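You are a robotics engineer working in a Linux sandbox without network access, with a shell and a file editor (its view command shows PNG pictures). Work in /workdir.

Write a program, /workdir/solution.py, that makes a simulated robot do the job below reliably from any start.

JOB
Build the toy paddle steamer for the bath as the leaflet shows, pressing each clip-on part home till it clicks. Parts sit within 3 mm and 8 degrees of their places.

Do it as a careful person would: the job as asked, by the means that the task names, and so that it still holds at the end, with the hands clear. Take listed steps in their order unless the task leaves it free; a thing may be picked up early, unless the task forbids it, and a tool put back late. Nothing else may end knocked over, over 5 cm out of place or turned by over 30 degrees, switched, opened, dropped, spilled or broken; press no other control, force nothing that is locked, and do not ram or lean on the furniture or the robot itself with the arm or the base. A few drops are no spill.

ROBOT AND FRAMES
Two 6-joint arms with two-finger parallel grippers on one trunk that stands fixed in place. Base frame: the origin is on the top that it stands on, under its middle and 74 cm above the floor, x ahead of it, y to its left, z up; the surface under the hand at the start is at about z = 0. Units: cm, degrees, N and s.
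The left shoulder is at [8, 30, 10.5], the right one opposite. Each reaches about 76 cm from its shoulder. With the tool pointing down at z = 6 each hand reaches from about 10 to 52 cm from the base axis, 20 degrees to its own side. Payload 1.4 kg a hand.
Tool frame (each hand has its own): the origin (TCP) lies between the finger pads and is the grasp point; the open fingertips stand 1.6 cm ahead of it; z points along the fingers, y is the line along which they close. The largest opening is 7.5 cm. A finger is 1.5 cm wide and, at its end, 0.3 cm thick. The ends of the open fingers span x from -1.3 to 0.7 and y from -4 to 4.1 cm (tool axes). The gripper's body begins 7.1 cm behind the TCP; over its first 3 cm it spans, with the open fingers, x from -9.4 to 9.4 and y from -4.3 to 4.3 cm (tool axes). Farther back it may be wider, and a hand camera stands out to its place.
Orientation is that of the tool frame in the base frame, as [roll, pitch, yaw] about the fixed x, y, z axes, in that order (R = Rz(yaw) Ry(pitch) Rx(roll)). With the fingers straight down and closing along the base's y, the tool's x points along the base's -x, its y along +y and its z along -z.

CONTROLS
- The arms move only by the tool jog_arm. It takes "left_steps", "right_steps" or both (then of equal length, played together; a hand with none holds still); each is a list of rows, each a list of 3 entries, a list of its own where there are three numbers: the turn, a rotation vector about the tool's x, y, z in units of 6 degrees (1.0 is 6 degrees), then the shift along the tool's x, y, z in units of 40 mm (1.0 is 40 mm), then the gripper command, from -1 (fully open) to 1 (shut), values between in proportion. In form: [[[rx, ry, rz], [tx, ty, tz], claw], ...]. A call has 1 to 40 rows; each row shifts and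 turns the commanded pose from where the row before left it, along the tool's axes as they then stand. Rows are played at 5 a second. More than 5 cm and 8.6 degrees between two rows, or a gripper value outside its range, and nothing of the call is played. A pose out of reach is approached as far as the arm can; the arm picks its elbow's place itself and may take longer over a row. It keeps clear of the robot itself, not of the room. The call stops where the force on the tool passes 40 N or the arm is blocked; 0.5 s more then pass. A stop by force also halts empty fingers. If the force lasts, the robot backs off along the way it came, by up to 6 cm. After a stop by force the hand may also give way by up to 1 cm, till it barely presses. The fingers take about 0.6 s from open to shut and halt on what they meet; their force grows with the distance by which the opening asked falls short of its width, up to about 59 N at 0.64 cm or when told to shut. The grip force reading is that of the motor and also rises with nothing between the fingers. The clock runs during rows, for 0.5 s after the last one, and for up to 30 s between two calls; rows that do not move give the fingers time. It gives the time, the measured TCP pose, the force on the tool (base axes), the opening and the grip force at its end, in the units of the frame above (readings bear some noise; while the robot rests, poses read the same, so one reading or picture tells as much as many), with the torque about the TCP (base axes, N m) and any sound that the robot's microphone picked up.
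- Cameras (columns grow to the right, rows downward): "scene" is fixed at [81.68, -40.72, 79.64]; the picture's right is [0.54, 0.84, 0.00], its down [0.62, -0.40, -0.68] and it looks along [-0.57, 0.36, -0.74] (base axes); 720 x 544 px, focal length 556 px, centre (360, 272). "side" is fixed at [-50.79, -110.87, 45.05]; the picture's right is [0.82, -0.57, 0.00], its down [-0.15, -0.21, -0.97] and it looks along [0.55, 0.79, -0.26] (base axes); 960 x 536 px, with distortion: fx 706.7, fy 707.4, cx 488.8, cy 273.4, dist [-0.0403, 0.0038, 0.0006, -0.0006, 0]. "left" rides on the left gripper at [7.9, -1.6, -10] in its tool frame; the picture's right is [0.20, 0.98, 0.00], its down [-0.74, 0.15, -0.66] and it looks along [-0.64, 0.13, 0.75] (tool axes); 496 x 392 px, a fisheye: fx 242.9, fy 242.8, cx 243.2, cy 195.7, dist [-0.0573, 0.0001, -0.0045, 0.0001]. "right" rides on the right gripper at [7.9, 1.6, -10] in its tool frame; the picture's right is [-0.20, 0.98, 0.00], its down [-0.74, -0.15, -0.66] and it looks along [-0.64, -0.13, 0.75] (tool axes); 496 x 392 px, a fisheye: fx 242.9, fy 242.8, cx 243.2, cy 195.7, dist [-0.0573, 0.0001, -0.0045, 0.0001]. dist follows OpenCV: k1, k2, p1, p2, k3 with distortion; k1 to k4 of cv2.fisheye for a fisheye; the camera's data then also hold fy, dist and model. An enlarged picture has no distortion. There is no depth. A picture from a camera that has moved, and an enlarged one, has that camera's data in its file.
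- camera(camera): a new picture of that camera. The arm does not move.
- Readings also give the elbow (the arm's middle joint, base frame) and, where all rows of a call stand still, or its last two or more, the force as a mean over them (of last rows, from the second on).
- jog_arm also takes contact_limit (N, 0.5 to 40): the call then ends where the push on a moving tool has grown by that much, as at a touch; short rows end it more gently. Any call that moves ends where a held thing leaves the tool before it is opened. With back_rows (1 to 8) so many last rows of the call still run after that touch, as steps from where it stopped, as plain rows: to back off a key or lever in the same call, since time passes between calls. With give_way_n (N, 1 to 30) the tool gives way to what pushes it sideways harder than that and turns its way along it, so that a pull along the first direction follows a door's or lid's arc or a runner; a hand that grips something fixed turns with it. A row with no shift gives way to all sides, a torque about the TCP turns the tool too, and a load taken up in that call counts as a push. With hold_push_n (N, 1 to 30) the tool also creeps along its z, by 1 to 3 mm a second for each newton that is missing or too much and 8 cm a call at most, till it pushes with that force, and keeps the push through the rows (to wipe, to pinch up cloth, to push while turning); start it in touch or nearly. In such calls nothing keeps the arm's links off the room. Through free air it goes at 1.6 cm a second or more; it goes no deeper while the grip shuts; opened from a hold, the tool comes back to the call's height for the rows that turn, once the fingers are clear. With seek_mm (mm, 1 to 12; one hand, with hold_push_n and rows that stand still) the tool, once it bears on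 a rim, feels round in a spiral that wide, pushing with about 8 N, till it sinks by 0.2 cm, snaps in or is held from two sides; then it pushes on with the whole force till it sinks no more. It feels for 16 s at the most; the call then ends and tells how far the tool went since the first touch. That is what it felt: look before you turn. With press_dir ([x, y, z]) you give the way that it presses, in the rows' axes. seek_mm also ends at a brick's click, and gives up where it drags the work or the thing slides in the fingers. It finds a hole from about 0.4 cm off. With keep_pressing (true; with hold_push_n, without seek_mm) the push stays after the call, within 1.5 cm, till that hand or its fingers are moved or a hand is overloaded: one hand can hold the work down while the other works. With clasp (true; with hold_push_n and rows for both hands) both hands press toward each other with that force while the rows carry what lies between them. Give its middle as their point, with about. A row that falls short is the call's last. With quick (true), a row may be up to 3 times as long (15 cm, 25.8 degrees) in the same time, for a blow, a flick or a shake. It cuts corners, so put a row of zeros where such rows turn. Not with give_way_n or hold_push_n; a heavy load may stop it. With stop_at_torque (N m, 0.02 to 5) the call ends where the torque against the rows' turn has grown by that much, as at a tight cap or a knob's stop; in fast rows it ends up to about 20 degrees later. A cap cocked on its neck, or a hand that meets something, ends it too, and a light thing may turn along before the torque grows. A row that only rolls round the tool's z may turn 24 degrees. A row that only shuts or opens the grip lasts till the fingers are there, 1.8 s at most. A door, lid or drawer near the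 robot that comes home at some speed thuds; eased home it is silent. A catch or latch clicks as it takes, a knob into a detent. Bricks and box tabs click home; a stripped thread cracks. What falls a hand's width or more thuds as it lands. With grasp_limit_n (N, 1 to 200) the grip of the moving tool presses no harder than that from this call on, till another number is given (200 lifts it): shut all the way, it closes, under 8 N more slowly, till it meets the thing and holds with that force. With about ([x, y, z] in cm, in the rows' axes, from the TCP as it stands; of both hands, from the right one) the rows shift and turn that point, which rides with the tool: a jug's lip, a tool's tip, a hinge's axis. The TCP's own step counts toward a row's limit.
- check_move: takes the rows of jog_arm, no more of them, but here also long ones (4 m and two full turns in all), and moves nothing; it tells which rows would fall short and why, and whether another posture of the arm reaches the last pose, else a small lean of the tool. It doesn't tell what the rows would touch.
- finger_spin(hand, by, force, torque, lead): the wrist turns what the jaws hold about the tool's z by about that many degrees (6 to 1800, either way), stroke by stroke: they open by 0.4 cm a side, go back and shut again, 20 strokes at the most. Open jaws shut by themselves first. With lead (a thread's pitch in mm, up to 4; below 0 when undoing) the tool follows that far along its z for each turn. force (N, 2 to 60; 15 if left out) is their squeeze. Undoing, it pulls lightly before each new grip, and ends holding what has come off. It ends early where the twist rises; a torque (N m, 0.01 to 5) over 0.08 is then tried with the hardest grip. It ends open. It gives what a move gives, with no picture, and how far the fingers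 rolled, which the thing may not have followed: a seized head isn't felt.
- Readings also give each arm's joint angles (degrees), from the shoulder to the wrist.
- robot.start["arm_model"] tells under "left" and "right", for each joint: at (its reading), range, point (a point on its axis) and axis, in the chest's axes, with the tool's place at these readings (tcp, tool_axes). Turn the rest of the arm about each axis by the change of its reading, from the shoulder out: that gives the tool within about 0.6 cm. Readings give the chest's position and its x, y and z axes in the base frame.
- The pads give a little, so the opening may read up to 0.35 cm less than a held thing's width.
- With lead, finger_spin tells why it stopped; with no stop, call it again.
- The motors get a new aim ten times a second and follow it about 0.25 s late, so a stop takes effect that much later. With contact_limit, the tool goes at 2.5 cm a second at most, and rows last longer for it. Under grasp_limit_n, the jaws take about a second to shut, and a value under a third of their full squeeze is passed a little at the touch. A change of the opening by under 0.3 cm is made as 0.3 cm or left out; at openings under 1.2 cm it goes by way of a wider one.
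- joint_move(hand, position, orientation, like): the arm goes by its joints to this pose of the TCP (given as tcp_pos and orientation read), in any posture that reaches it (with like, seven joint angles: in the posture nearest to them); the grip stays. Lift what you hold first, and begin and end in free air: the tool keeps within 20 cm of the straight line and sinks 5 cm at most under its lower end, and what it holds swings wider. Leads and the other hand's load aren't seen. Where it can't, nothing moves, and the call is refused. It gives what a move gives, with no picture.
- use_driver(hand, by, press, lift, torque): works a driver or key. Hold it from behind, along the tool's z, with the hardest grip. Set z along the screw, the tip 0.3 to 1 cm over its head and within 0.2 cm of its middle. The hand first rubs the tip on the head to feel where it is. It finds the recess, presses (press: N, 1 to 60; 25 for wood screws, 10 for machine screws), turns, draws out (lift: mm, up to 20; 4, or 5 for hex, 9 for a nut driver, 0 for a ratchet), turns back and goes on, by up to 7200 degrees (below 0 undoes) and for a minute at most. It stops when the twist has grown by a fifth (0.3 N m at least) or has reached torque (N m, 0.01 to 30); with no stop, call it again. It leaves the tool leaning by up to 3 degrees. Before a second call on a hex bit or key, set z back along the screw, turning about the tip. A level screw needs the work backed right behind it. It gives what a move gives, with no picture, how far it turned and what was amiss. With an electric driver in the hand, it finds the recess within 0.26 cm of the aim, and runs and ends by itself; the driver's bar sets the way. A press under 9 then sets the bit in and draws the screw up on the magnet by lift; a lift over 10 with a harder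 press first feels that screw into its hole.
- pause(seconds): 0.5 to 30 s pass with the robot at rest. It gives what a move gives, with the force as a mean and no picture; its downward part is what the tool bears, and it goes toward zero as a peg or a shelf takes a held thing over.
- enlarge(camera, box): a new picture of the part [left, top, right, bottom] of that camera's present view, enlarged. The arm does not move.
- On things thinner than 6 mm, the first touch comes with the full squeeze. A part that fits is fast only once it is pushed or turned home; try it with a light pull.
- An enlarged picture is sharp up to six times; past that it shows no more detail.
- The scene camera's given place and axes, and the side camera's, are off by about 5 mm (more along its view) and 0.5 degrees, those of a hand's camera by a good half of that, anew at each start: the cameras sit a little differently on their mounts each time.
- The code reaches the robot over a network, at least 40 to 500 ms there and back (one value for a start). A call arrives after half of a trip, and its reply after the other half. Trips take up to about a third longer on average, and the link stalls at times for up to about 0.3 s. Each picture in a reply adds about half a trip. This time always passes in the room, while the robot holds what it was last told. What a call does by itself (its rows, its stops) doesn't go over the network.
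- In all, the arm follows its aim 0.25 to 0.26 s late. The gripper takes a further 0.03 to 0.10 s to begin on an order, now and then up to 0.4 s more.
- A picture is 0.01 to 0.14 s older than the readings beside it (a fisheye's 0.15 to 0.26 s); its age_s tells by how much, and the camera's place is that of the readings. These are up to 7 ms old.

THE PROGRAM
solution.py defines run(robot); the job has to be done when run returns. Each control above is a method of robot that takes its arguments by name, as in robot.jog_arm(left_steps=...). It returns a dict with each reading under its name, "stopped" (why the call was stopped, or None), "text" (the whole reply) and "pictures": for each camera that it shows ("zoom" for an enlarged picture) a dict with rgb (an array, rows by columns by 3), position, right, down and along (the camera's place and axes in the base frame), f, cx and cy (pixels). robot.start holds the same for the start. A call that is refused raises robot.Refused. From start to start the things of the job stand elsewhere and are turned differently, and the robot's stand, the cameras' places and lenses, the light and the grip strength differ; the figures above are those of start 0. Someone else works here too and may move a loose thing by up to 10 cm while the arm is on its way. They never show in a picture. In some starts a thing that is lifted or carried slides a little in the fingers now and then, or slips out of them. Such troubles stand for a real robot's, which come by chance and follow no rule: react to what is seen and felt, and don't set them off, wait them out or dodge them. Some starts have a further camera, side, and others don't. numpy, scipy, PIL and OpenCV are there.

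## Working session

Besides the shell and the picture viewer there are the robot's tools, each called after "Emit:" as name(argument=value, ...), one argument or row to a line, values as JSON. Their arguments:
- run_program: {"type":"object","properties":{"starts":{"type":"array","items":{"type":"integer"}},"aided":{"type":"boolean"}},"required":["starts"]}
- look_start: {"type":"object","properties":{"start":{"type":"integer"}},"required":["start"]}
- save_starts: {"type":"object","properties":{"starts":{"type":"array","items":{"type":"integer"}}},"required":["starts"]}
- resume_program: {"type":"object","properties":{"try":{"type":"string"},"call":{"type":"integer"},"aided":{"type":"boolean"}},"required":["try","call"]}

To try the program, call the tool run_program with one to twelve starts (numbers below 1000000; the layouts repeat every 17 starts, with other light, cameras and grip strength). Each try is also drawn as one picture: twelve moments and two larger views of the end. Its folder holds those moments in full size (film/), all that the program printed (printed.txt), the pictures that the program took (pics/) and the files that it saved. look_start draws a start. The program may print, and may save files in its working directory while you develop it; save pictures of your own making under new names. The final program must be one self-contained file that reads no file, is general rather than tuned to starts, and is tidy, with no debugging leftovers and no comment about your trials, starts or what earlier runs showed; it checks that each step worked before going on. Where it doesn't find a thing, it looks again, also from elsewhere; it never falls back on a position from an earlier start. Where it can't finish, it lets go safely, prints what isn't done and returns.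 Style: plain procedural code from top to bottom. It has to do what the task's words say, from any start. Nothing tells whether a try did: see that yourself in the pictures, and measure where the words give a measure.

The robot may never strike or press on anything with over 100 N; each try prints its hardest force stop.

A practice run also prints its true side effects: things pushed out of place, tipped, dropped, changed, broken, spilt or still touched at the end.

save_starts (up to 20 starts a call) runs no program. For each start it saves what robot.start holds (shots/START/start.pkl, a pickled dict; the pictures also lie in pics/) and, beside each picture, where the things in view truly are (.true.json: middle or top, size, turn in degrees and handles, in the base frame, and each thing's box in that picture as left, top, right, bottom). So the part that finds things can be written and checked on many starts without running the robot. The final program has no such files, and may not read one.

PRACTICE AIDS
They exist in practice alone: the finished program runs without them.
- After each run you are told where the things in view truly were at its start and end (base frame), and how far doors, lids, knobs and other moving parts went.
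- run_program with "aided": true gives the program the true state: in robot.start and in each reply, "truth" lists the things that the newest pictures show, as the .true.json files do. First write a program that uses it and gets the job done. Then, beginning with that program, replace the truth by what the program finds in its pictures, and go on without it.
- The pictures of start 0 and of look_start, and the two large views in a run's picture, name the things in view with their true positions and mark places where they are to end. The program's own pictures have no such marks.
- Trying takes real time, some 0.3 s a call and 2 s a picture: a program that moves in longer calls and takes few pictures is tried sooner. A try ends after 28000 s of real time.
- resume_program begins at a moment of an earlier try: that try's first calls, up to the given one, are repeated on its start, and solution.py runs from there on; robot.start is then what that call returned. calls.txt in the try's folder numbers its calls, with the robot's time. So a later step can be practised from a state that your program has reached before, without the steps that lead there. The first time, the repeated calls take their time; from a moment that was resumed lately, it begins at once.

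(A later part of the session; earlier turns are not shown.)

Emit:
run_program(
  starts=[3],
)

```text
start 3: the program ran to its end; ended at 3 s after 8 calls; force stops 0; side effects: none; picture: runs/002_start3/film.png
truly, at the start (base frame, cm): ballast weight middle [38.9, 33.0, 2.1], turned 57.0 degrees; clockwork motor middle [53.8, 27.6, 3.1], turned 14.0 degrees; paddle shaft middle [35.8, 14.9, 3.5], turned -98.0 degrees; boat deck middle [28.6, -2.5, 2.5], turned -90.0 degrees; life ring middle [31.0, 33.5, 1.3], turned -64.0 degrees; life ring middle [28.9, 26.5, 1.3], turned -120.0 degrees; cargo barrel middle [45.6, 21.9, 2.2], turned 139.0 degrees; lookout basket middle [15.4, 16.1, 0.8], turned -97.0 degrees; winding knob middle [43.9, 28.3, 1.5], turned 51.0 degrees; boat cabin middle [47.4, -25.0, 2.9], turned -90.0 degrees; paddle guard middle [31.4, -24.5, 2.4], turned -90.0 degrees; boat funnel middle [39.4, -22.0, 3.2], turned -90.0 degrees; paddle guard middle [23.9, -39.0, 2.1], turned 22.0 degrees; boat funnel middle [36.2, -34.1, 1.9], turned 70.0 degrees; wheelhouse middle [53.0, -26.6, 1.5], turned -176.0 degrees; wheelhouse roof middle [41.3, -36.4, 1.7], turned 101.0 degrees
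truly, at the end (base frame, cm): ballast weight middle [38.9, 33.0, 2.1], turned 57.0 degrees; clockwork motor middle [53.8, 27.6, 3.1], turned 14.0 degrees; paddle shaft middle [35.8, 14.9, 3.5], turned -98.0 degrees; boat deck middle [28.6, -2.5, 2.5], turned -90.0 degrees; life ring middle [31.0, 33.5, 1.3], turned -64.0 degrees; life ring middle [28.9, 26.5, 1.3], turned -120.0 degrees; cargo barrel middle [45.6, 21.9, 2.2], turned 139.0 degrees; lookout basket middle [15.4, 16.1, 0.8], turned -97.0 degrees; winding knob middle [43.9, 28.3, 1.5], turned 51.0 degrees; boat cabin middle [47.4, -25.0, 2.9], turned -90.0 degrees; paddle guard middle [31.4, -24.5, 2.4], turned -90.0 degrees; boat funnel middle [39.4, -22.0, 3.2], turned -90.0 degrees; paddle guard middle [23.9, -39.0, 2.1], turned 22.0 degrees; boat funnel middle [36.2, -34.1, 1.9], turned 70.0 degrees; wheelhouse middle [53.0, -26.6, 1.5], turned -176.0 degrees; wheelhouse roof middle [41.3, -36.4, 1.7], turned 101.0 degrees
5, -60.88, 114.44]), 'right': array([ 0.7168, -0.6973,  0.    ]), 'down': array([-0.5447, -0.5599, -0.6244]), 'along': array([ 0.4354,  0.4475, -0.7811]), 'f': 1693.9, 'cx': 20.0, 'cy': 503.2, 'age_s': 0.032, 'rgb': (544, 720, 3)}
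{'position': array([-32.45, -60.88, 114.44]), 'right': array([ 0.7168, -0.6973,  0.    ]), 'down': array([-0.5447, -0.5599, -0.6244]), 'along': array([ 0.4354,  0.4475, -0.7811]), 'f': 5081.7, 'cx': -456.0, 'cy': 1441.6, 'age_s': 0.042, 'rgb': (544, 720, 3)}
{'position': array([-32.45, -60.88, 114.44]), 'right': array([ 0.7168, -0.6973,  0.    ]), 'down': array([-0.5447, -0.5599, -0.6244]), 'along': array([ 0.4354,  0.4475, -0.7811]), 'f': 5081.7, 'cx': -864.0, 'cy': 1237.6, 'age_s': 0.029, 'rgb': (544, 720, 3)}
{'position': array([-32.45, -60.88, 114.44]), 'right': array([ 0.7168, -0.6973,  0.    ]), 'down': array([-0.5447, -0.5599, -0.6244]), 'along': array([ 0.4354,  0.4475, -0.7811]), 'f': 5081.7, 'cx': -1204.0, 'cy': 1033.6, 'age_s': 0.039, 'rgb': (544, 720, 3)}
{'position': array([-32.45, -60.88, 114.44]), 'right': array([ 0.7168, -0.6973,  0.    ]), 'down': array([-0.5447, -0.5599, -0.6244]), 'along': array([ 0.4354,  0.4475, -0.7811]), 'f': 5081.7, 'cx': -320.0, 'cy': 1169.6, 'age_s': 0.049, 'rgb': (544, 720, 3)}
{'position': array([-32.45, -60.88, 114.44]), 'right': array([ 0.7168, -0.6973,  0.    ]), 'down': array([-0.5447, -0.5599, -0.6244]), 'along': array([ 0.4354,  0.4475, -0.7811]), 'f': 5081.7, 'cx': -728.0, 'cy': 965.6, 'age_s': 0.036, 'rgb': (544, 720, 3)}
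{'position': array([-32.45, -60.88, 114.44]), 'right': array([ 0.7168, -0.6973,  0.    ]), 'down': array([-0.5447, -0.5599, -0.6244]), 'along': array([ 0.4354,  0.4475, -0.7811]), 'f': 5081.7, 'cx': -184.0, 'cy': 829.6, 'age_s': 0.023, 'rgb': (544, 720, 3)}
{'position': array([-32.45, -60.88, 114.44]), 'right': array([ 0.7168, -0.6973,  0.    ]), 'down': array([-0.5447, -0.5599, -0.6244]), 'along': array([ 0.4354,  0.4475, -0.7811]), 'f': 5081.7, 'cx': -524.0, 'cy': 625.6, 'age_s': 0.033, 'rgb': (544, 720, 3)}
6.80 times; it has an f, cx and cy of its own
dict_keys(['stopped', 'text', 'time_s', 'left_tcp_pos', 'left_orientation', 'left_wrist_force', 'left_wrist_torque', 'left_finger_gap', 'left_gripper_force', 'left_joint angles', 'left_elbow', 'right_tcp_pos', 'right_orientation', 'right_wrist_force', 'right_wrist_torque', 'right_finger_gap', 'right_gripper_force', 'right_joint angles', 'right_elbow', 'chest position', 'chest axes', 'pictures', 'arm_model'])
```

```bash
cd /workdir; ls runs/002_start3 runs/002_start3/pics; cat runs/002_start3/calls.txt
```

```text
runs/002_start3:
calls.txt
film
film.png
pics
printed.txt
solution.py

runs/002_start3/pics:
000_left.json
000_left.png
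000_right.json
000_right.png
000_scene.json
000_scene.png
000_side.json
000_side.png
001_zoom.json
001_zoom.png
002_zoom.json
002_zoom.png
003_zoom.json
003_zoom.png
004_zoom.json
004_zoom.png
005_zoom.json
005_zoom.png
006_zoom.json
006_zoom.png
007_zoom.json
007_zoom.png
008_zoom.json
008_zoom.png
1 0.2 s enlarge
2 0.5 s enlarge
3 0.8 s enlarge
4 1.1 s enlarge
5 1.4 s enlarge
6 1.7 s enlarge
7 2.0 s enlarge
8 2.4 s enlarge
```

View /workdir/runs/002_start3/film.png

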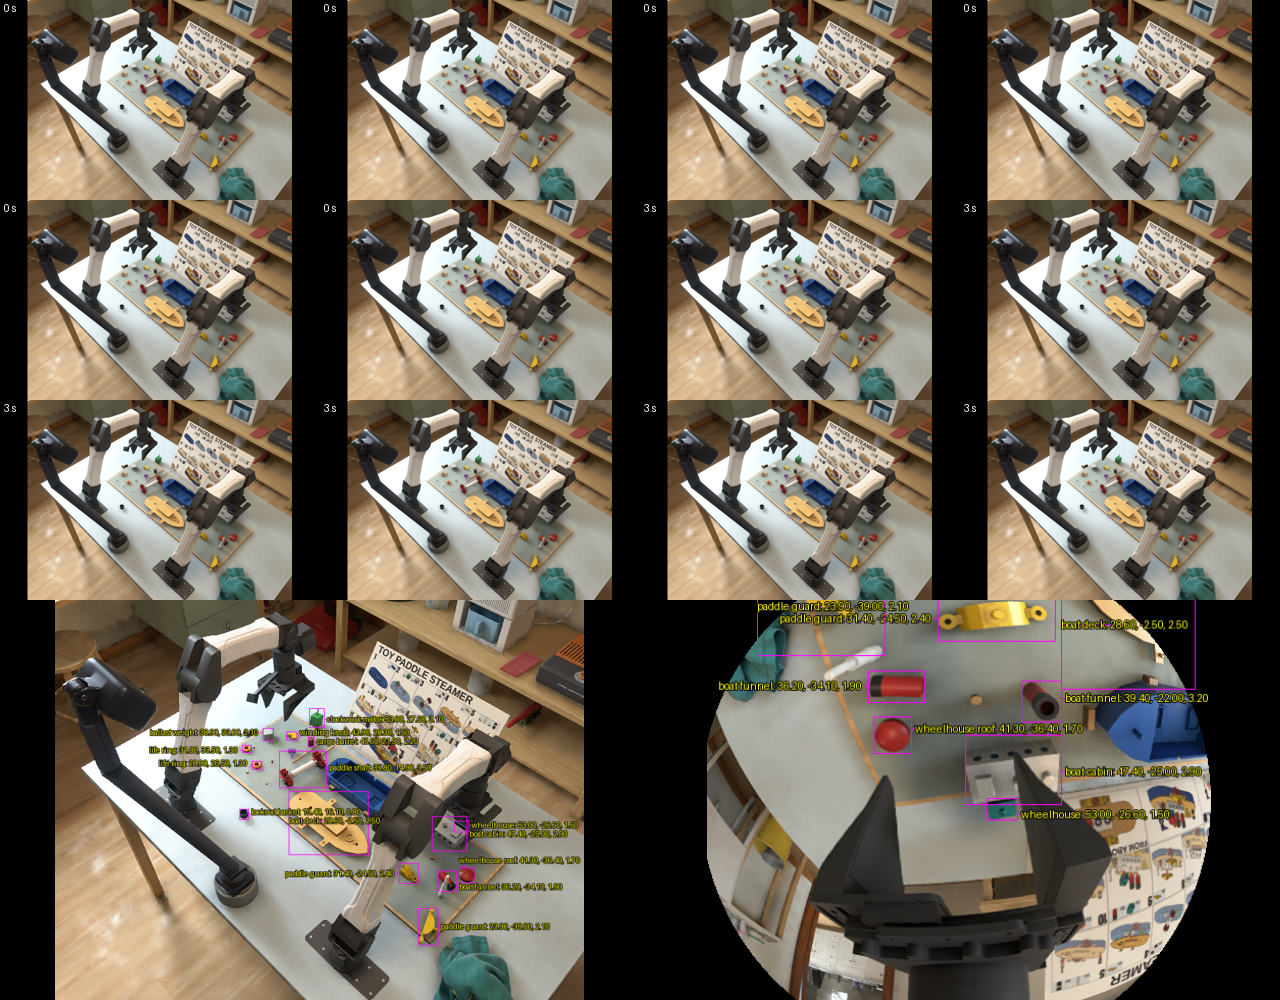

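View /workdir/runs/002_start3/pics/001_zoom.png

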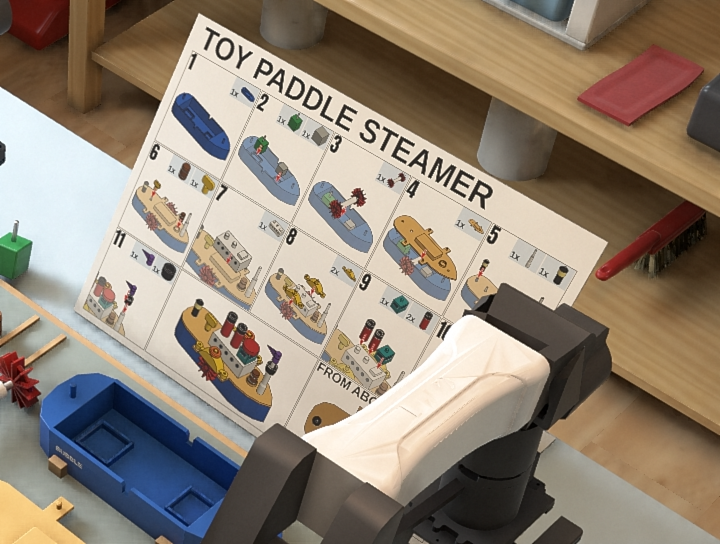

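View /workdir/runs/002_start3/pics/002_zoom.png

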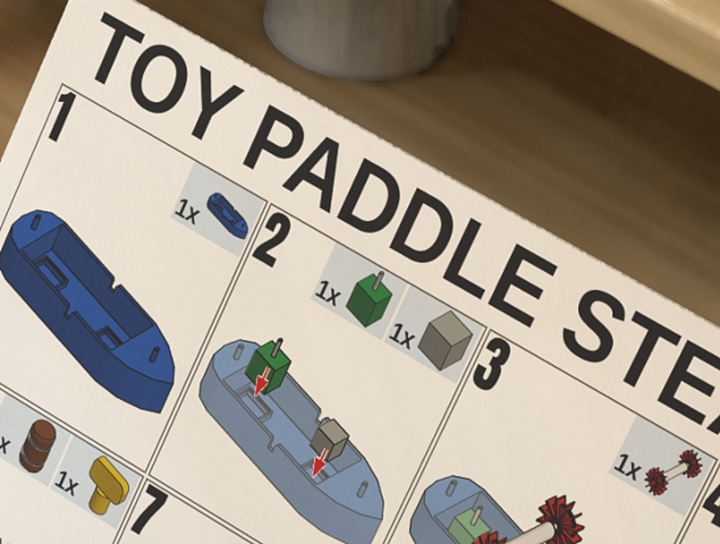

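```bash
cd /workdir; mkdir -p src; cat > solution.py <<'E'
import numpy as np, time, os, sys
from scipy.spatial.transform import Rotation as Rot
def run(robot):
    print(os.getcwd(), os.listdir('.'), os.path.exists('/workdir/src'), os.cpu_count(), sys.version)
    t=time.time(); a=np.random.rand(1000,1000); (a@a); print('mat',time.time()-t)
    t=time.time()
    r=robot.joint_move(hand='right',position=[15,-58,20],orientation=[180,0,110])
    print(time.time()-t, r['text']); t=time.time()
    r=robot.joint_move(hand='left',position=[15,58,20],orientation=[180,0,-110])
    print(time.time()-t, r['text']); t=time.time()
    for i in range(3):
        r=robot.jog_arm(left_steps=[[[0,0,0],[0,0,0],-1]]*3)
        print(time.time()-t, r['time_s'], r['left_tcp_pos'],r['left_orientation'],list(r['pictures'])); t=time.time()
    print(r['text'])
    r=robot.camera(camera='scene'); print(time.time()-t); t=time.time()
    p=r['pictures']['scene']
    def proj(p,X):
        d=np.array(X)-p['position']; return np.array([p['cx']+p['f']*d@p['right']/(d@p['along']),p['cy']+p['f']*d@p['down']/(d@p['along'])])
    for X in [(60,y,z) for z in (22,8) for y in (22,8,-6)]:
        c=proj(p,X); 
        r=robot.enlarge(camera='scene',box=[int(c[0]-70),int(c[1]-53),int(c[0]+70),int(c[1]+53)]); print(time.time()-t); t=time.time()
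    c=proj(p,(60,8,15))
    r=robot.enlarge(camera='scene',box=[int(c[0]-170),int(c[1]-130),int(c[0]+170),int(c[1]+130)]); print(r['text'])
    r=robot.enlarge(camera='left',box=[180,100,300,200]); print(r['text'],{k:(v if k!='rgb' else v.shape) for k,v in r['pictures']['zoom'].items()})
    r=robot.check_move(left_steps=[[[0,0,0],[0,0,-10],-1]]); print(r)
E
```

```text
(no output)
```

Emit:
run_program(
  starts=[5],
)

```text
start 5: the program crashed; ended at 0 s after 1 calls; force stops 0; side effects: none; picture: runs/003_start5/film.png
truly, at the start (base frame, cm): ballast weight middle [50.5, 44.9, 1.3], turned 90.0 degrees; clockwork motor middle [35.9, 37.5, 3.6], turned -28.0 degrees; paddle shaft middle [43.4, 23.4, 3.5], turned -90.0 degrees; boat deck middle [20.6, 2.1, 1.6], turned -169.0 degrees; life ring middle [29.9, 19.7, 1.3], turned -135.0 degrees; life ring middle [32.4, 45.9, 0.4], turned 63.0 degrees; cargo barrel middle [50.1, 34.2, 2.2], turned -108.0 degrees; lookout basket middle [19.9, 18.1, 0.8], turned 86.0 degrees; winding knob middle [43.3, 38.9, 1.5], turned 175.0 degrees; boat cabin middle [40.3, -23.6, 2.9], turned -46.0 degrees; paddle guard middle [30.4, -11.8, 2.1], turned -173.0 degrees; boat funnel middle [41.2, -14.8, 1.9], turned 23.0 degrees; paddle guard middle [15.3, -14.1, 1.2], turned -172.0 degrees; boat funnel middle [34.3, -39.0, 1.0], turned -101.0 degrees; wheelhouse middle [52.8, -28.9, 1.5], turned 2.0 degrees; wheelhouse roof middle [44.0, -36.6, 1.5], turned 76.0 degrees
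truly, at the end (base frame, cm): ballast weight middle [50.5, 44.9, 1.3], turned 90.0 degrees; clockwork motor middle [35.9, 37.5, 3.6], turned -28.0 degrees; paddle shaft middle [43.4, 23.4, 3.5], turned -90.0 degrees; boat deck middle [20.6, 2.1, 1.6], turned -169.0 degrees; life ring middle [29.9, 19.7, 1.3], turned -135.0 degrees; life ring middle [32.4, 45.9, 0.4], turned 63.0 degrees; cargo barrel middle [50.1, 34.2, 2.2], turned -108.0 degrees; lookout basket middle [19.9, 18.1, 0.8], turned 86.0 degrees; winding knob middle [43.3, 38.9, 1.5], turned 175.0 degrees; boat cabin middle [40.3, -23.6, 2.9], turned -46.0 degrees; paddle guard middle [30.4, -11.8, 2.1], turned -173.0 degrees; boat funnel middle [41.2, -14.8, 1.9], turned 23.0 degrees; paddle guard middle [15.3, -14.1, 1.2], turned -172.0 degrees; boat funnel middle [34.3, -39.0, 1.0], turned -101.0 degrees; wheelhouse middle [52.8, -28.9, 1.5], turned 2.0 degrees; wheelhouse roof middle [44.0, -36.6, 1.5], turned 76.0 degrees
/workdir/runs/003_start5 ['.link', 'solution.py', 'printed.txt', 'pics'] True 2 3.13.15 (main, Aug  5 2026, 12:25:43) [GCC 15.3.0]
mat 0.03989100456237793
Traceback (most recent call last):
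  File "solution.py", line 7, in run
    r=robot.joint_move(hand='right',position=[15,-58,20],orientation=[180,0,110])
Refused: it found no way there; nothing moved
```

```bash
cd /workdir; cat > src/kin0.py <<'E'
import numpy as np, pickle
from scipy.spatial.transform import Rotation as Rot
def fk_model(m,q):
    R=np.eye(3);p=np.zeros(3);pts=[]
    for i in range(7):
        a=np.array(m['axis'][i]);c=np.array(m['point'][i])
        pts.append((R@c+p,R@a))
        if np.linalg.norm(a)<.5: continue
        Ri=Rot.from_rotvec(a/np.linalg.norm(a)*np.radians(q[i]-m['at'][i])).as_matrix()
        p=R@(c-Ri@c)+p;R=R@Ri
    return R@np.array(m['tool_axes']).T,R@np.array(m['tcp'])+p,pts
if __name__=='__main__':
    np.set_printoptions(precision=3,suppress=True)
    for s in (0,2,6,10):
        d=pickle.load(open(f'/workdir/shots/{s}/start.pkl','rb'))
        for h in('left','right'):
            m=d['arm_model'][h]
            R,p,pts=fk_model(m,[0,0,0,90,0,90,0])
            print(s,h,m['at'],p,R.round(3).tolist())
            if s==0:
                for c,a in pts: print('    ',c,a)
E
python3 src/kin0.py
```

```text
0 left [0.26, 24.78, 0.01, 73.47, 81.3, 89.52, 0.79] [56.524 30.003 28.008] [[0.0, -0.0, 1.0], [0.0, 1.0, 0.0], [-1.0, 0.0, 0.0]]
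     [ 6.   30.   -4.09] [ 0.  0. -1.]
     [ 8.    29.999  0.   ] [0. 1. 0.]
     [ 8.    29.999  0.   ] [0. 0. 0.]
     [ 7.995 30.    26.399] [ 0.  1. -0.]
     [32.497 29.994 32.407] [ 0.  1. -0.]
     [39.898 30.002 36.359] [-0.  0.  1.]
     [43.427 30.003 32.411] [-1. -0. -0.]
0 right [0.27, 24.85, 0.0, 72.87, 81.8, 89.63, 0.65] [ 56.534 -30.008  28.007] [[0.0, 0.0, 1.0], [0.0, 1.0, -0.0], [-1.0, 0.0, 0.0]]
     [  6.   -30.    -4.09] [0. 0. 1.]
     [  8.    -29.999   0.   ] [0. 1. 0.]
     [  8.    -29.999   0.   ] [0. 0. 0.]
     [  7.994 -30.002  26.402] [ 0.  1. -0.]
     [ 32.5   -30.     32.408] [0. 1. 0.]
     [ 39.903 -29.999  36.357] [ 0. -0. -1.]
     [ 43.43  -30.003  32.407] [ 1. -0.  0.]
2 left [0.27, 24.77, 0.01, 72.83, 82.0, 89.61, 0.84] [56.532 29.996 28.004] [[-0.0, 0.0, 1.0], [-0.0, 1.0, -0.0], [-1.0, -0.0, -0.0]]
2 right [-50.54, 3.27, 0.0, 100.08, 77.26, 90.41, -50.06] [ 56.527 -30.001  28.004] [[0.0, 0.0, 1.0], [0.0, 1.0, -0.0], [-1.0, 0.0, 0.0]]
6 left [0.26, 24.49, 0.01, 77.27, 77.87, 89.51, 0.7] [56.53  29.999 27.998] [[-0.0, -0.0, 1.0], [0.0, 1.0, 0.0], [-1.0, 0.0, -0.0]]
6 right [-39.11, 5.58, 0.0, 97.62, 77.29, 90.45, -38.54] [ 56.526 -30.007  28.008] [[-0.0, 0.0, 1.0], [-0.0, 1.0, -0.0], [-1.0, -0.0, -0.0]]
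10 left [0.19, 24.8, 0.01, 72.32, 82.37, 89.58, 0.82] [56.533 29.996 28.003] [[0.0, 0.0, 1.0], [0.0, 1.0, -0.0], [-1.0, 0.0, 0.0]]
10 right [-51.19, 3.03, 0.0, 100.35, 77.12, 90.44, -50.55] [ 56.525 -30.011  27.991] [[-0.0, 0.0, 1.0], [-0.0, 1.0, -0.0], [-1.0, -0.0, -0.0]]
```

```bash
cd /workdir; cat > src/kin.py <<'E'
import numpy as np
from scipy.spatial.transform import Rotation as Rot
SIDE={'left':1.0,'right':-1.0}
def rx(a):
    c,s=np.cos(np.radians(a)),np.sin(np.radians(a)); return np.array([[1,0,0],[0,c,-s],[0,s,c]])
def ry(a):
    c,s=np.cos(np.radians(a)),np.sin(np.radians(a)); return np.array([[c,0,s],[0,1,0],[-s,0,c]])
def rz(a):
    c,s=np.cos(np.radians(a)),np.sin(np.radians(a)); return np.array([[c,-s,0],[s,c,0],[0,0,1]])
def pose(R=np.eye(3),p=(0,0,0)):
    T=np.eye(4);T[:3,:3]=R;T[:3,3]=p;return T
def inv(T):
    return pose(T[:3,:3].T,-T[:3,:3].T@T[:3,3])
def fk(hand,q):
    # q: yaw, shoulder, elbow, wrist pitch, wrist yaw, roll (all right-handed, zero: upper arm up, forearm ahead)
    R=rz(q[0]);p=np.array([6,30*SIDE[hand],10.5])+R@[2,0,0]
    R=R@ry(q[1]);p=p+R@[0,0,26.4]
    R=R@ry(q[2]);p=p+R@[24.5,0,6.0]
    R=R@ry(q[3]);p=p+R@[7.4,0,0]
    R=R@rz(q[4])@rx(q[5])@ry(90)
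    return pose(R,p+R@[4.4,0,16.63])
def joints_of(r,hand):
    a=r[hand+'_joint angles'];s=SIDE[hand]
    return np.array([-s*a[0],a[1],a[3]-90,a[4],s*(a[5]-90),-s*a[6]])
def ik(hand,T):
    R=T[:3,:3];W=T[:3,3]-R@[4.4,0,16.63]-[6,30*SIDE[hand],10.5]
    q0=np.degrees(np.arctan2(W[1],W[0]));M=rz(-q0)@R@ry(-90)
    q4=np.degrees(np.arcsin(np.clip(M[1,0],-1,1)));pt=np.arctan2(-M[2,0],M[0,0]);q5=np.degrees(np.arctan2(-M[1,2],M[1,1]))
    u=np.hypot(W[0],W[1])-2-7.4*np.cos(pt);v=W[2]+7.4*np.sin(pt);L1,L2=26.4,np.hypot(24.5,6);d=np.hypot(u,v)
    c=(L1*L1+d*d-L2*L2)/(2*L1*d)
    if abs(c)>1: return None
    q1=np.arctan2(u,v)-np.arccos(c)
    f=np.arctan2(-(v-L1*np.cos(q1)),u-L1*np.sin(q1))+np.arctan2(6,24.5)
    return np.array([q0,np.degrees(q1),np.degrees(f-q1),np.degrees(pt-f),q4,q5])
def tcp(r,hand):
    return pose(Rot.from_euler('xyz',r[hand+'_orientation'],degrees=True).as_matrix(),r[hand+'_tcp_pos'])
def rows_for(T0,Ts,claw):
    rows=[]
    for T in Ts:
        D=inv(T0)@T
        rows.append([(np.degrees(Rot.from_matrix(D[:3,:3]).as_rotvec())/6).tolist(),(D[:3,3]/4).tolist(),claw]);T0=T
    return rows
def line(T0,T1,step=3.0,turn=7.0):
    rv=Rot.from_matrix(T0[:3,:3].T@T1[:3,:3]).as_rotvec();d=T1[:3,3]-T0[:3,3]
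    n=max(1,int(np.ceil(max(np.linalg.norm(d)/step,np.degrees(np.linalg.norm(rv))/turn))))
    return [pose(T0[:3,:3]@Rot.from_rotvec(rv*k/n).as_matrix(),T0[:3,3]+d*k/n) for k in range(1,n+1)]
E
cat > solution.py <<'E'
import numpy as np, time, os, sys
sys.path.insert(0,'/workdir/src')
from kin import *
np.set_printoptions(precision=2,suppress=True)
def run(robot):
    r=robot.start
    for h in('left','right'):
        q=joints_of(r,h);print(q,ik(h,tcp(r,h)),fk(h,q)[:3,3],tcp(r,h)[:3,3])
    t=time.time()
    for h in('left','right'):
        T=fk(h,[SIDE[h]*70,0,0,70,0,0])
        r=robot.joint_move(hand=h,position=T[:3,3].tolist(),orientation=Rot.from_matrix(T[:3,:3]).as_euler('xyz',degrees=True).tolist())
        print(T[:3,3],time.time()-t, r['text']); t=time.time()
    for i in range(3):
        r=robot.jog_arm(left_steps=[[[0,0,0],[0,0,0],-1]]*3)
        print(time.time()-t, r['time_s'], r['left_tcp_pos'],r['left_orientation'],list(r['pictures'])); t=time.time()
    print(r['text'])
    T0=tcp(r,'left')
    for d in [(0,0,1)]*4+[(0,0,-1)]*4+[(0,.2,0)]*8+[(0,-.2,0)]*8+[(.2,0,0)]*8+[(-.2,0,0)]*8:
        r=robot.jog_arm(left_steps=[[[0,0,0],[x/4 for x in d],-1]])
        print(d,round(time.time()-t,2), r['time_s'],(inv(T0)@tcp(r,'left'))[:3,3],joints_of(r,'left'),r['left_wrist_force']); t=time.time()
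    r=robot.camera(camera='scene'); print(time.time()-t); t=time.time()
    p=r['pictures']['scene']
    def proj(p,X):
        d=np.array(X)-p['position']; return np.array([p['cx']+p['f']*d@p['right']/(d@p['along']),p['cy']+p['f']*d@p['down']/(d@p['along'])])
    for X in [(60,y,z) for z in (22,8) for y in (22,8,-6)]:
        c=proj(p,X); 
        r=robot.enlarge(camera='scene',box=[int(c[0]-70),int(c[1]-53),int(c[0]+70),int(c[1]+53)]); print(time.time()-t); t=time.time()
    c=proj(p,(60,8,15))
    r=robot.enlarge(camera='scene',box=[int(c[0]-170),int(c[1]-130),int(c[0]+170),int(c[1]+130)]); print(r['text'])
    r=robot.enlarge(camera='left',box=[180,100,300,200]); print(r['text'],{k:(v if k!='rgb' else v.shape) for k,v in r['pictures']['zoom'].items()})
    r=robot.check_move(left_steps=[[[0,0,0],[0,0,-10],-1]]); print(r)
E
```

```text
(no output)
```

Emit:
run_program(
  starts=[5],
)

```text
start 5: the program ran to its end; ended at 49 s after 55 calls; force stops 0; side effects: none; picture: runs/004_start5/film.png
truly, at the start (base frame, cm): ballast weight middle [50.5, 44.9, 1.3], turned 90.0 degrees; clockwork motor middle [35.9, 37.5, 3.6], turned -28.0 degrees; paddle shaft middle [43.4, 23.4, 3.5], turned -90.0 degrees; boat deck middle [20.6, 2.1, 1.6], turned -169.0 degrees; life ring middle [29.9, 19.7, 1.3], turned -135.0 degrees; life ring middle [32.4, 45.9, 0.4], turned 63.0 degrees; cargo barrel middle [50.1, 34.2, 2.2], turned -108.0 degrees; lookout basket middle [19.9, 18.1, 0.8], turned 86.0 degrees; winding knob middle [43.3, 38.9, 1.5], turned 175.0 degrees; boat cabin middle [40.3, -23.6, 2.9], turned -46.0 degrees; paddle guard middle [30.4, -11.8, 2.1], turned -173.0 degrees; boat funnel middle [41.2, -14.8, 1.9], turned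 23.0 degrees; paddle guard middle [15.3, -14.1, 1.2], turned -172.0 degrees; boat funnel middle [34.3, -39.0, 1.0], turned -101.0 degrees; wheelhouse middle [52.8, -28.9, 1.5], turned 2.0 degrees; wheelhouse roof middle [44.0, -36.6, 1.5], turned 76.0 degrees
truly, at the end (base frame, cm): ballast weight middle [50.5, 44.9, 1.3], turned 90.0 degrees; clockwork motor middle [35.9, 37.5, 3.6], turned -28.0 degrees; paddle shaft middle [43.4, 23.4, 3.5], turned -90.0 degrees; boat deck middle [20.6, 2.1, 1.6], turned -169.0 degrees; life ring middle [29.9, 19.7, 1.3], turned -135.0 degrees; life ring middle [32.4, 45.9, 0.4], turned 63.0 degrees; cargo barrel middle [50.1, 34.2, 2.2], turned -108.0 degrees; lookout basket middle [19.9, 18.1, 0.8], turned 86.0 degrees; winding knob middle [43.3, 38.9, 1.5], turned 175.0 degrees; boat cabin middle [40.3, -23.6, 2.9], turned -46.0 degrees; paddle guard middle [30.4, -11.8, 2.1], turned -173.0 degrees; boat funnel middle [41.2, -14.8, 1.9], turned 23.0 degrees; paddle guard middle [15.3, -14.1, 1.2], turned -172.0 degrees; boat funnel middle [34.3, -39.0, 1.0], turned -101.0 degrees; wheelhouse middle [52.8, -28.9, 1.5], turned 2.0 degrees; wheelhouse roof middle [44.0, -36.6, 1.5], turned 76.0 degrees
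.4]
(0, -0.2, 0) 1.1 29.2 [-0.29  0.14 -0.02] [70.6  0.   0.  69.7 -0.7  1. ] [0.6, 1.4, 1.5]
(0, -0.2, 0) 0.76 30.1 [-0.29 -0.13 -0.04] [70.2  0.   0.  69.7 -0.7  0.7] [-0.2, -1.3, -2.9]
(0.2, 0, 0) 0.95 31.1 [-0.09 -0.13  0.  ] [70.2 -0.2  0.4 69.7 -0.7  0.5] [1.1, 3.4, 1.6]
(0.2, 0, 0) 1.0 32.0 [ 0.17 -0.15  0.05] [70.1 -0.6  1.  69.7 -0.7  0.5] [1.7, 3.3, 2.5]
(0.2, 0, 0) 0.86 33.0 [ 0.45 -0.15 -0.01] [70.1 -1.1  1.6 69.7 -0.7  0.5] [0.9, 3.0, 1.7]
(0.2, 0, 0) 0.72 33.9 [ 0.7  -0.19 -0.05] [70.  -1.6  2.2 69.7 -0.6  0.4] [0.7, 4.0, 2.0]
(0.2, 0, 0) 1.19 34.8 [ 0.95 -0.18 -0.07] [70.  -2.1  2.8 69.7 -0.5  0.4] [0.5, 3.2, 2.3]
(0.2, 0, 0) 0.95 35.8 [ 1.2  -0.22 -0.08] [70.  -2.5  3.3 69.6 -0.5  0.4] [1.2, 3.6, 2.5]
(0.2, 0, 0) 0.89 36.7 [ 1.35 -0.2   0.01] [70.  -2.8  3.9 69.4 -0.5  0.4] [0.7, 3.2, 2.4]
(0.2, 0, 0) 0.79 37.7 [ 1.63 -0.18 -0.03] [70.  -3.4  4.6 69.3 -0.5  0.4] [0.0, 2.7, 2.6]
(-0.2, 0, 0) 0.91 38.6 [ 1.61 -0.2   0.02] [70.  -3.3  4.6 69.2 -0.5  0.4] [-0.3, -1.0, -1.4]
(-0.2, 0, 0) 0.89 39.5 [ 1.36 -0.17 -0.02] [70.  -2.9  4.  69.2 -0.5  0.4] [-1.9, -4.0, -1.7]
(-0.2, 0, 0) 1.34 40.5 [ 1.04 -0.13  0.  ] [70.1 -2.4  3.4 69.2 -0.5  0.4] [-0.5, -3.7, -2.8]
(-0.2, 0, 0) 0.77 41.4 [ 0.78 -0.19 -0.01] [70.  -2.   2.8 69.2 -0.5  0.3] [-1.2, -3.4, -2.8]
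(-0.2, 0, 0) 0.83 42.4 [ 0.5  -0.18 -0.04] [70.  -1.6  2.1 69.3 -0.5  0.3] [-0.3, -2.2, -1.5]
(-0.2, 0, 0) 0.9 43.3 [ 0.07 -0.2  -0.02] [69.9 -0.9  1.2 69.3 -0.4  0.3] [-0.8, -2.5, -3.4]
(-0.2, 0, 0) 0.85 44.3 [-0.04 -0.14 -0.09] [70.1 -0.7  0.7 69.5 -0.4  0.3] [-1.8, -3.4, -2.8]
(-0.2, 0, 0) 0.94 45.2 [-0.21 -0.15 -0.04] [70.  -0.2  0.2 69.6 -0.4  0.3] [-1.3, -3.1, -3.1]
1.087491750717163
0.9496986865997314
0.8756139278411865
0.8406388759613037
0.8327162265777588
0.8371634483337402
0.767874002456665
2.09 times; it has an f, cx and cy of its own
3.78 times; it has an f, cx and cy of its own {'position': array([14.22, 48.02, 25.58]), 'right': array([-0.98,  0.16, -0.07]), 'down': array([0.01, 0.49, 0.87]), 'along': array([ 0.18,  0.86, -0.48]), 'f': 917.2, 'cx': 261.7, 'cy': 438.1, 'age_s': 0.21, 'rgb': (496, 496, 3)}
{'stopped': None, 'text': 'left hand would fall short: row 1 (row 1: joint 4 at its end (1 is at the shoulder); short by 32.2 cm and 0.0 degrees; no clear posture reaches the last pose from here)', 'left hand would fall short': 'row 1 (row 1: joint 4 at its end (1 is at the shoulder); short by 32.2 cm and 0.0 degrees; no clear posture reaches the last pose from here)', 'pictures': {}}
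```

```bash
cd /workdir; cat runs/004*/printed.txt | cut -c1-600; ls runs/004*/pics | grep png | tr '\n' ' '
```

```text
[ -0.2  24.5 -12.2  77.2  -0.5  -0.7] [ -0.25  24.51 -12.22  77.2   -0.49  -0.65] [39.97 29.68 11.1 ] [39.98 29.66 11.1 ]
[  0.3  24.9 -17.2  81.9   0.5   0.8] [  0.3   24.85 -17.14  81.87   0.49   0.8 ] [ 39.97 -29.62  13.05] [ 39.95 -29.62  13.05]
[16.46 58.74 18.81] 1.6545701026916504 time_s: 1.7
left_tcp_pos: [16.41, 58.64, 18.91]
left_orientation: [179.9, 19.6, -110.6]
left_wrist_force: [1.3, 2.2, 1.5]
left_wrist_torque: [-0.05, 0.02, -0.01]
left_finger_gap: 7.49
left_gripper_force: 0.0
left_joint angles: [-70.0, 0.2, 0.0, 89.5, 70.7, 89.9, -0.5]
left_elbow: [6.71, 32.0, 36.9]
right_tcp_pos: [39.96, -29.59, 13.05]
right_orientation: [179.5, 0.4, 179.6]
right_wrist_force: [0.7, -0.2, 0.5]
right_wrist_torque: [-0.01, 0.01, 0.01]
right_finger_gap: 7.49
right_gripper_force: 0.1
right_joint angles: [0.3, 24.9, 0.0, 72.8, 81.9, 89.5, 0.8]
right_elbow: [19.09, -29.9, 34.51]
chest position: [0.01, 0.0, 10.51]
chest axes: [[1.0, 0.0001, 0.0], [-0.0001, 1.0, 0.0], [0.0, 0.0, 1.0]]
[ 16.46 -58.74  18.81] 1.8577260971069336 time_s: 3.4
left_tcp_pos: [16.36, 58.67, 18.73]
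left_orientation: [179.9, 19.5, -110.5]
left_wrist_force: [0.3, 2.6, 2.4]
left_wrist_torque: [-0.03, 0.02, -0.02]
left_finger_gap: 7.49
left_gripper_force: 0.2
left_joint angles: [-70.1, 0.2, 0.0, 89.9, 70.4, 89.9, -0.5]
left_elbow: [6.71, 32.0, 36.9]
right_tcp_pos: [16.36, -58.53, 18.73]
right_orientation: [-179.8, 19.1, 110.7]
right_wrist_force: [1.6, -2.7, 1.5]
right_wrist_torque: [0.05, -0.02, 0.04]
right_finger_gap: 7.49
right_gripper_force: 0.1
right_joint angles: [-69.9, 0.3, 0.0, 89.8, 70.8, 90.0, -0.6]
right_elbow: [6.7, -31.99, 36.9]
chest position: [0.01, 0.0, 10.51]
chest axes: [[1.0, -0.0001, 0.0], [0.0001, 1.0, 0.0], [0.0, 0.0, 1.0]]
1.3485453128814697 4.7 [16.36, 58.67, 18.73] [179.9, 19.5, -110.4] []
1.308769702911377 6.1 [16.36, 58.67, 18.73] [179.9, 19.5, -110.4] []
1.4577867984771729 7.4 [16.36, 58.66, 18.73] [179.9, 19.5, -110.4] []
time_s: 7.4
left_tcp_pos: [16.36, 58.66, 18.73]
left_orientation: [179.9, 19.5, -110.4]
left_wrist_force: [0.4, 2.3, 1.1]
left_mean force: [0.79, 2.43, 1.65]
left_wrist_torque: [-0.04, 0.05, -0.02]
left_finger_gap: 7.49
left_gripper_force: 0.1
left_joint angles: [-70.1, 0.1, 0.0, 90.0, 70.4, 89.9, -0.5]
left_elbow: [6.7, 31.89, 36.9]
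right_tcp_pos: [16.37, -58.68, 18.75]
right_orientation: [-179.8, 19.5, 110.4]
right_wrist_force: [1.1, -1.6, 1.6]
right_mean force: [0.8, -2.35, 1.46]
right_wrist_torque: [0.01, 0.01, 0.06]
right_finger_gap: 7.49
right_gripper_force: 0.0
right_joint angles: [-70.1, 0.3, 0.0, 89.8, 70.4, 90.0, -0.4]
right_elbow: [6.7, -31.99, 36.9]
left joints allow a turn about the tool's z of: [120.0, -120.0]
chest position: [0.01, 0.0, 10.51]
chest axes: [[1.0, 0.0, 0.0], [0.0, 1.0, 0.0], [0.0, 0.0, 1.0]]
(0, 0, 1) 0.91 8.4 [0.01 0.   0.67] [70.1  0.3  1.4 68.8 -0.1  0.5] [-0.2, -0.4, 1.2]
(0, 0, 1) 0.9 9.3 [0.07 0.03 1.74] [70.2  0.6  3.4 66.6 -0.1  0.5] [0.7, 0.4, 1.7]
(0, 0, 1) 0.99 10.3 [-0.01  0.12  2.81] [70.3  1.   5.2 64.2 -0.1  0.5] [0.3, 0.1, 2.2]
(0, 0, 1) 0.92 11.3 [0.05 0.11 3.74] [70.3  1.5  6.7 62.3 -0.1  0.5] [0.5, 0.1, 1.5]
(0, 0, -1) 1.21 12.2 [-0.38  0.11  3.16] [70.3  1.4  5.5 62.8 -0.1  0.5] [0.6, 0.0, -1.9]
(0, 0, -1) 0.9 13.2 [-0.26  0.17  2.18] [70.4  0.7  4.2 64.9 -0.1  0.6] [0.7, -0.5, -2.1]
(0, 0, -1) 0.76 14.1 [-0.29  0.12  1.26] [70.3  0.4  2.3 66.9 -0.1  0.5] [1.5, -0.2, -1.3]
(0, 0, -1) 0.83 15.1 [-0.38  0.08  0.26] [70.3  0.2  0.3 69.1 -0.1  0.5] [0.0, -0.3, -2.4]
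(0, 0.2, 0) 0.88 16.0 [-0.29  0.22  0.11] [70.5  0.3  0.  69.6 -0.1  0.6] [0.7, 0.0, -2.2]
(0, 0.2, 0) 0.88 16.9 [-0.28  0.34  0.07] [70.8  0.2  0.  69.6 -0.2  0.6] [1.0, 2.8, 2.5]
(0, 0.2, 0) 1.15 17.9 [-0.3   0.56  0.07] [71.2  0.2  0.  69.6 -0.2  0.8] [1.4, 2.6, 0.4]
(0, 0.2, 0) 0.89 18.8 [-0.31  0.75  0.08] [71.6  0.2  0.  69.6 -0.3  1.2] [1.4, 2.7, 2.2]
(0, 0.2, 0) 0.87 19.8 [-0.27  0.97  0.05] [71.9  0.2  0.  69.6 -0.5  1.5] [0.9, 1.7, 1.0]
(0, 0.2, 0) 0.78 20.7 [-0.24  1.14  0.06] [72.3  0.2 -0.1 69.7 -0.6  1.9] [0.4, -1.1, -1.6]
(0, 0.2, 0) 0.87 21.7 [-0.24  1.34  0.03] [72.7  0.2 -0.1 69.7 -0.7  2.2] [0.0, -0.5, -1.5]
(0, 0.2, 0) 0.95 22.6 [-0.24  1.55  0.02] [73.1  0.2 -0.1 69.8 -0.8  2.6] [2.2, 2.7, 2.5]
(0, -0.2, 0) 1.15 23.5 [-0.22  1.46  0.06] [72.9  0.2 -0.1 69.7 -0.9  2.7] [0.6, 3.8, 2.3]
(0, -0.2, 0) 0.91 24.5 [-0.24  1.3   0.02] [72.6  0.2 -0.1 69.8 -0.8  2.7] [-0.5, 0.5, -1.5]
(0, -0.2, 0) 0.9 25.4 [-0.19  1.04  0.02] [72.1  0.1  0.1 69.7 -0.8  2.5] [0.5, 2.9, 1.6]
(0, -0.2, 0) 0.88 26.4 [-0.19  0.83  0.03] [71.8  0.1  0.1 69.7 -0.8  2.1] [0.1, 0.2, 0.1]
(0, -0.2, 0) 0.93 27.3 [-0.18  0.6   0.03] [71.4  0.   0.1 69.7 -0.8  1.8] [0.7, 3.5, 1.8]
(0, -0.2, 0) 0.91 28.2 [-0.3   0.4  -0.03] [71.   0.1 -0.1 69.7 -0.7  1.5] [-1.8, -2.2, -3.4]
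(0, -0.2, 0) 1.1 29.2 [-0.29  0.14 -0.02] [70.6  0.   0.  69.7 -0.7  1. ] [0.6, 1.4, 1.5]
(0, -0.2, 0) 0.76 30.1 [-0.29 -0.13 -0.04] [70.2  0.   0.  69.7 -0.7  0.7] [-0.2, -1.3, -2.9]
(0.2, 0, 0) 0.95 31.1 [-0.09 -0.13  0.  ] [70.2 -0.2  0.4 69.7 -0.7  0.5] [1.1, 3.4, 1.6]
(0.2, 0, 0) 1.0 32.0 [ 0.17 -0.15  0.05] [70.1 -0.6  1.  69.7 -0.7  0.5] [1.7, 3.3, 2.5]
(0.2, 0, 0) 0.86 33.0 [ 0.45 -0.15 -0.01] [70.1 -1.1  1.6 69.7 -0.7  0.5] [0.9, 3.0, 1.7]
(0.2, 0, 0) 0.72 33.9 [ 0.7  -0.19 -0.05] [70.  -1.6  2.2 69.7 -0.6  0.4] [0.7, 4.0, 2.0]
(0.2, 0, 0) 1.19 34.8 [ 0.95 -0.18 -0.07] [70.  -2.1  2.8 69.7 -0.5  0.4] [0.5, 3.2, 2.3]
(0.2, 0, 0) 0.95 35.8 [ 1.2  -0.22 -0.08] [70.  -2.5  3.3 69.6 -0.5  0.4] [1.2, 3.6, 2.5]
(0.2, 0, 0) 0.89 36.7 [ 1.35 -0.2   0.01] [70.  -2.8  3.9 69.4 -0.5  0.4] [0.7, 3.2, 2.4]
(0.2, 0, 0) 0.79 37.7 [ 1.63 -0.18 -0.03] [70.  -3.4  4.6 69.3 -0.5  0.4] [0.0, 2.7, 2.6]
(-0.2, 0, 0) 0.91 38.6 [ 1.61 -0.2   0.02] [70.  -3.3  4.6 69.2 -0.5  0.4] [-0.3, -1.0, -1.4]
(-0.2, 0, 0) 0.89 39.5 [ 1.36 -0.17 -0.02] [70.  -2.9  4.  69.2 -0.5  0.4] [-1.9, -4.0, -1.7]
(-0.2, 0, 0) 1.34 40.5 [ 1.04 -0.13  0.  ] [70.1 -2.4  3.4 69.2 -0.5  0.4] [-0.5, -3.7, -2.8]
(-0.2, 0, 0) 0.77 41.4 [ 0.78 -0.19 -0.01] [70.  -2.   2.8 69.2 -0.5  0.3] [-1.2, -3.4, -2.8]
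(-0.2, 0, 0) 0.83 42.4 [ 0.5  -0.18 -0.04] [70.  -1.6  2.1 69.3 -0.5  0.3] [-0.3, -2.2, -1.5]
(-0.2, 0, 0) 0.9 43.3 [ 0.07 -0.2  -0.02] [69.9 -0.9  1.2 69.3 -0.4  0.3] [-0.8, -2.5, -3.4]
(-0.2, 0, 0) 0.85 44.3 [-0.04 -0.14 -0.09] [70.1 -0.7  0.7 69.5 -0.4  0.3] [-1.8, -3.4, -2.8]
(-0.2, 0, 0) 0.94 45.2 [-0.21 -0.15 -0.04] [70.  -0.2  0.2 69.6 -0.4  0.3] [-1.3, -3.1, -3.1]
1.087491750717163
0.9496986865997314
0.8756139278411865
0.8406388759613037
0.8327162265777588
0.8371634483337402
0.767874002456665
2.09 times; it has an f, cx and cy of its own
3.78 times; it has an f, cx and cy of its own {'position': array([14.22, 48.02, 25.58]), 'right': array([-0.98,  0.16, -0.07]), 'down': array([0.01, 0.49, 0.87]), 'along': array([ 0.18,  0.86, -0.48]), 'f': 917.2, 'cx': 261.7, 'cy': 438.1, 'age_s': 0.21, 'rgb': (496, 496, 3)}
{'stopped': None, 'text': 'left hand would fall short: row 1 (row 1: joint 4 at its end (1 is at the shoulder); short by 32.2 cm and 0.0 degrees; no clear posture reaches the last pose from here)', 'left hand would fall short': 'row 1 (row 1: joint 4 at its end (1 is at the shoulder); short by 32.2 cm and 0.0 degrees; no clear posture reaches the last pose from here)', 'pictures': {}}
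000_left.png 000_right.png 000_scene.png 000_side.png 054_scene.png 055_zoom.png 056_zoom.png 057_zoom.png 058_zoom.png 059_zoom.png 060_zoom.png 061_zoom.png 062_zoom.png 
```

View /workdir/runs/004_start5/pics/061_zoom.png

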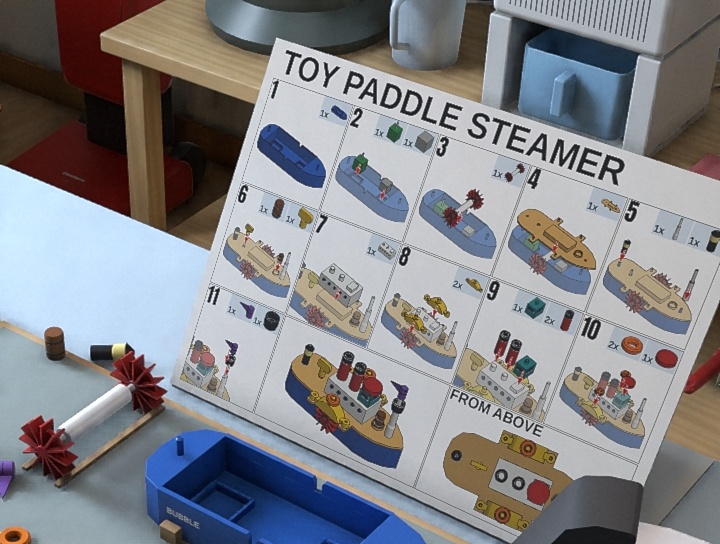

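```bash
cd /workdir; cat > v/leaf.py <<'E'
import cv2,json,numpy as np
d='runs/004_start5/pics/'
def K(n):
    j=json.load(open(d+n+'.json'));return np.array([[j['f'],0,j['cx']],[0,j['f'],j['cy']],[0,0,1]])
# grid corners in 061
src=np.float32([[272,77],[670+0,197],[176,385],[416,484]])
src=np.float32([[272,77],[609,179],[177,384],[416,484]])
dst=np.float32([[0,0],[4*400,0],[0,3*450],[3*400,3*450]])+[30,30]
src=np.float32([[272,77],[519,160],[177,384],[416,484]])
dst=np.float32([[0,0],[3*400,0],[0,3*450],[3*400,3*450]])+np.float32([30,30])
H=cv2.getPerspectiveTransform(src,dst)
out=cv2.warpPerspective(cv2.imread(d+'061_zoom.png'),H,(2100,1420),flags=cv2.INTER_CUBIC)
for i in range(55,61):
    n=f'{i:03d}_zoom';Hi=H@K('061_zoom')@np.linalg.inv(K(n))
    im=cv2.imread(d+n+'.png');w=cv2.warpPerspective(im,Hi,(2100,1420),flags=cv2.INTER_CUBIC);m=cv2.warpPerspective(np.ones(im.shape[:2],np.uint8),Hi,(2100,1420))
    m=cv2.erode(m,np.ones((7,7)))>0;out[m]=w[m]
cv2.imwrite('v/leaf.jpg',out)
E
python3 v/leaf.py
```

```text
(no output)
```

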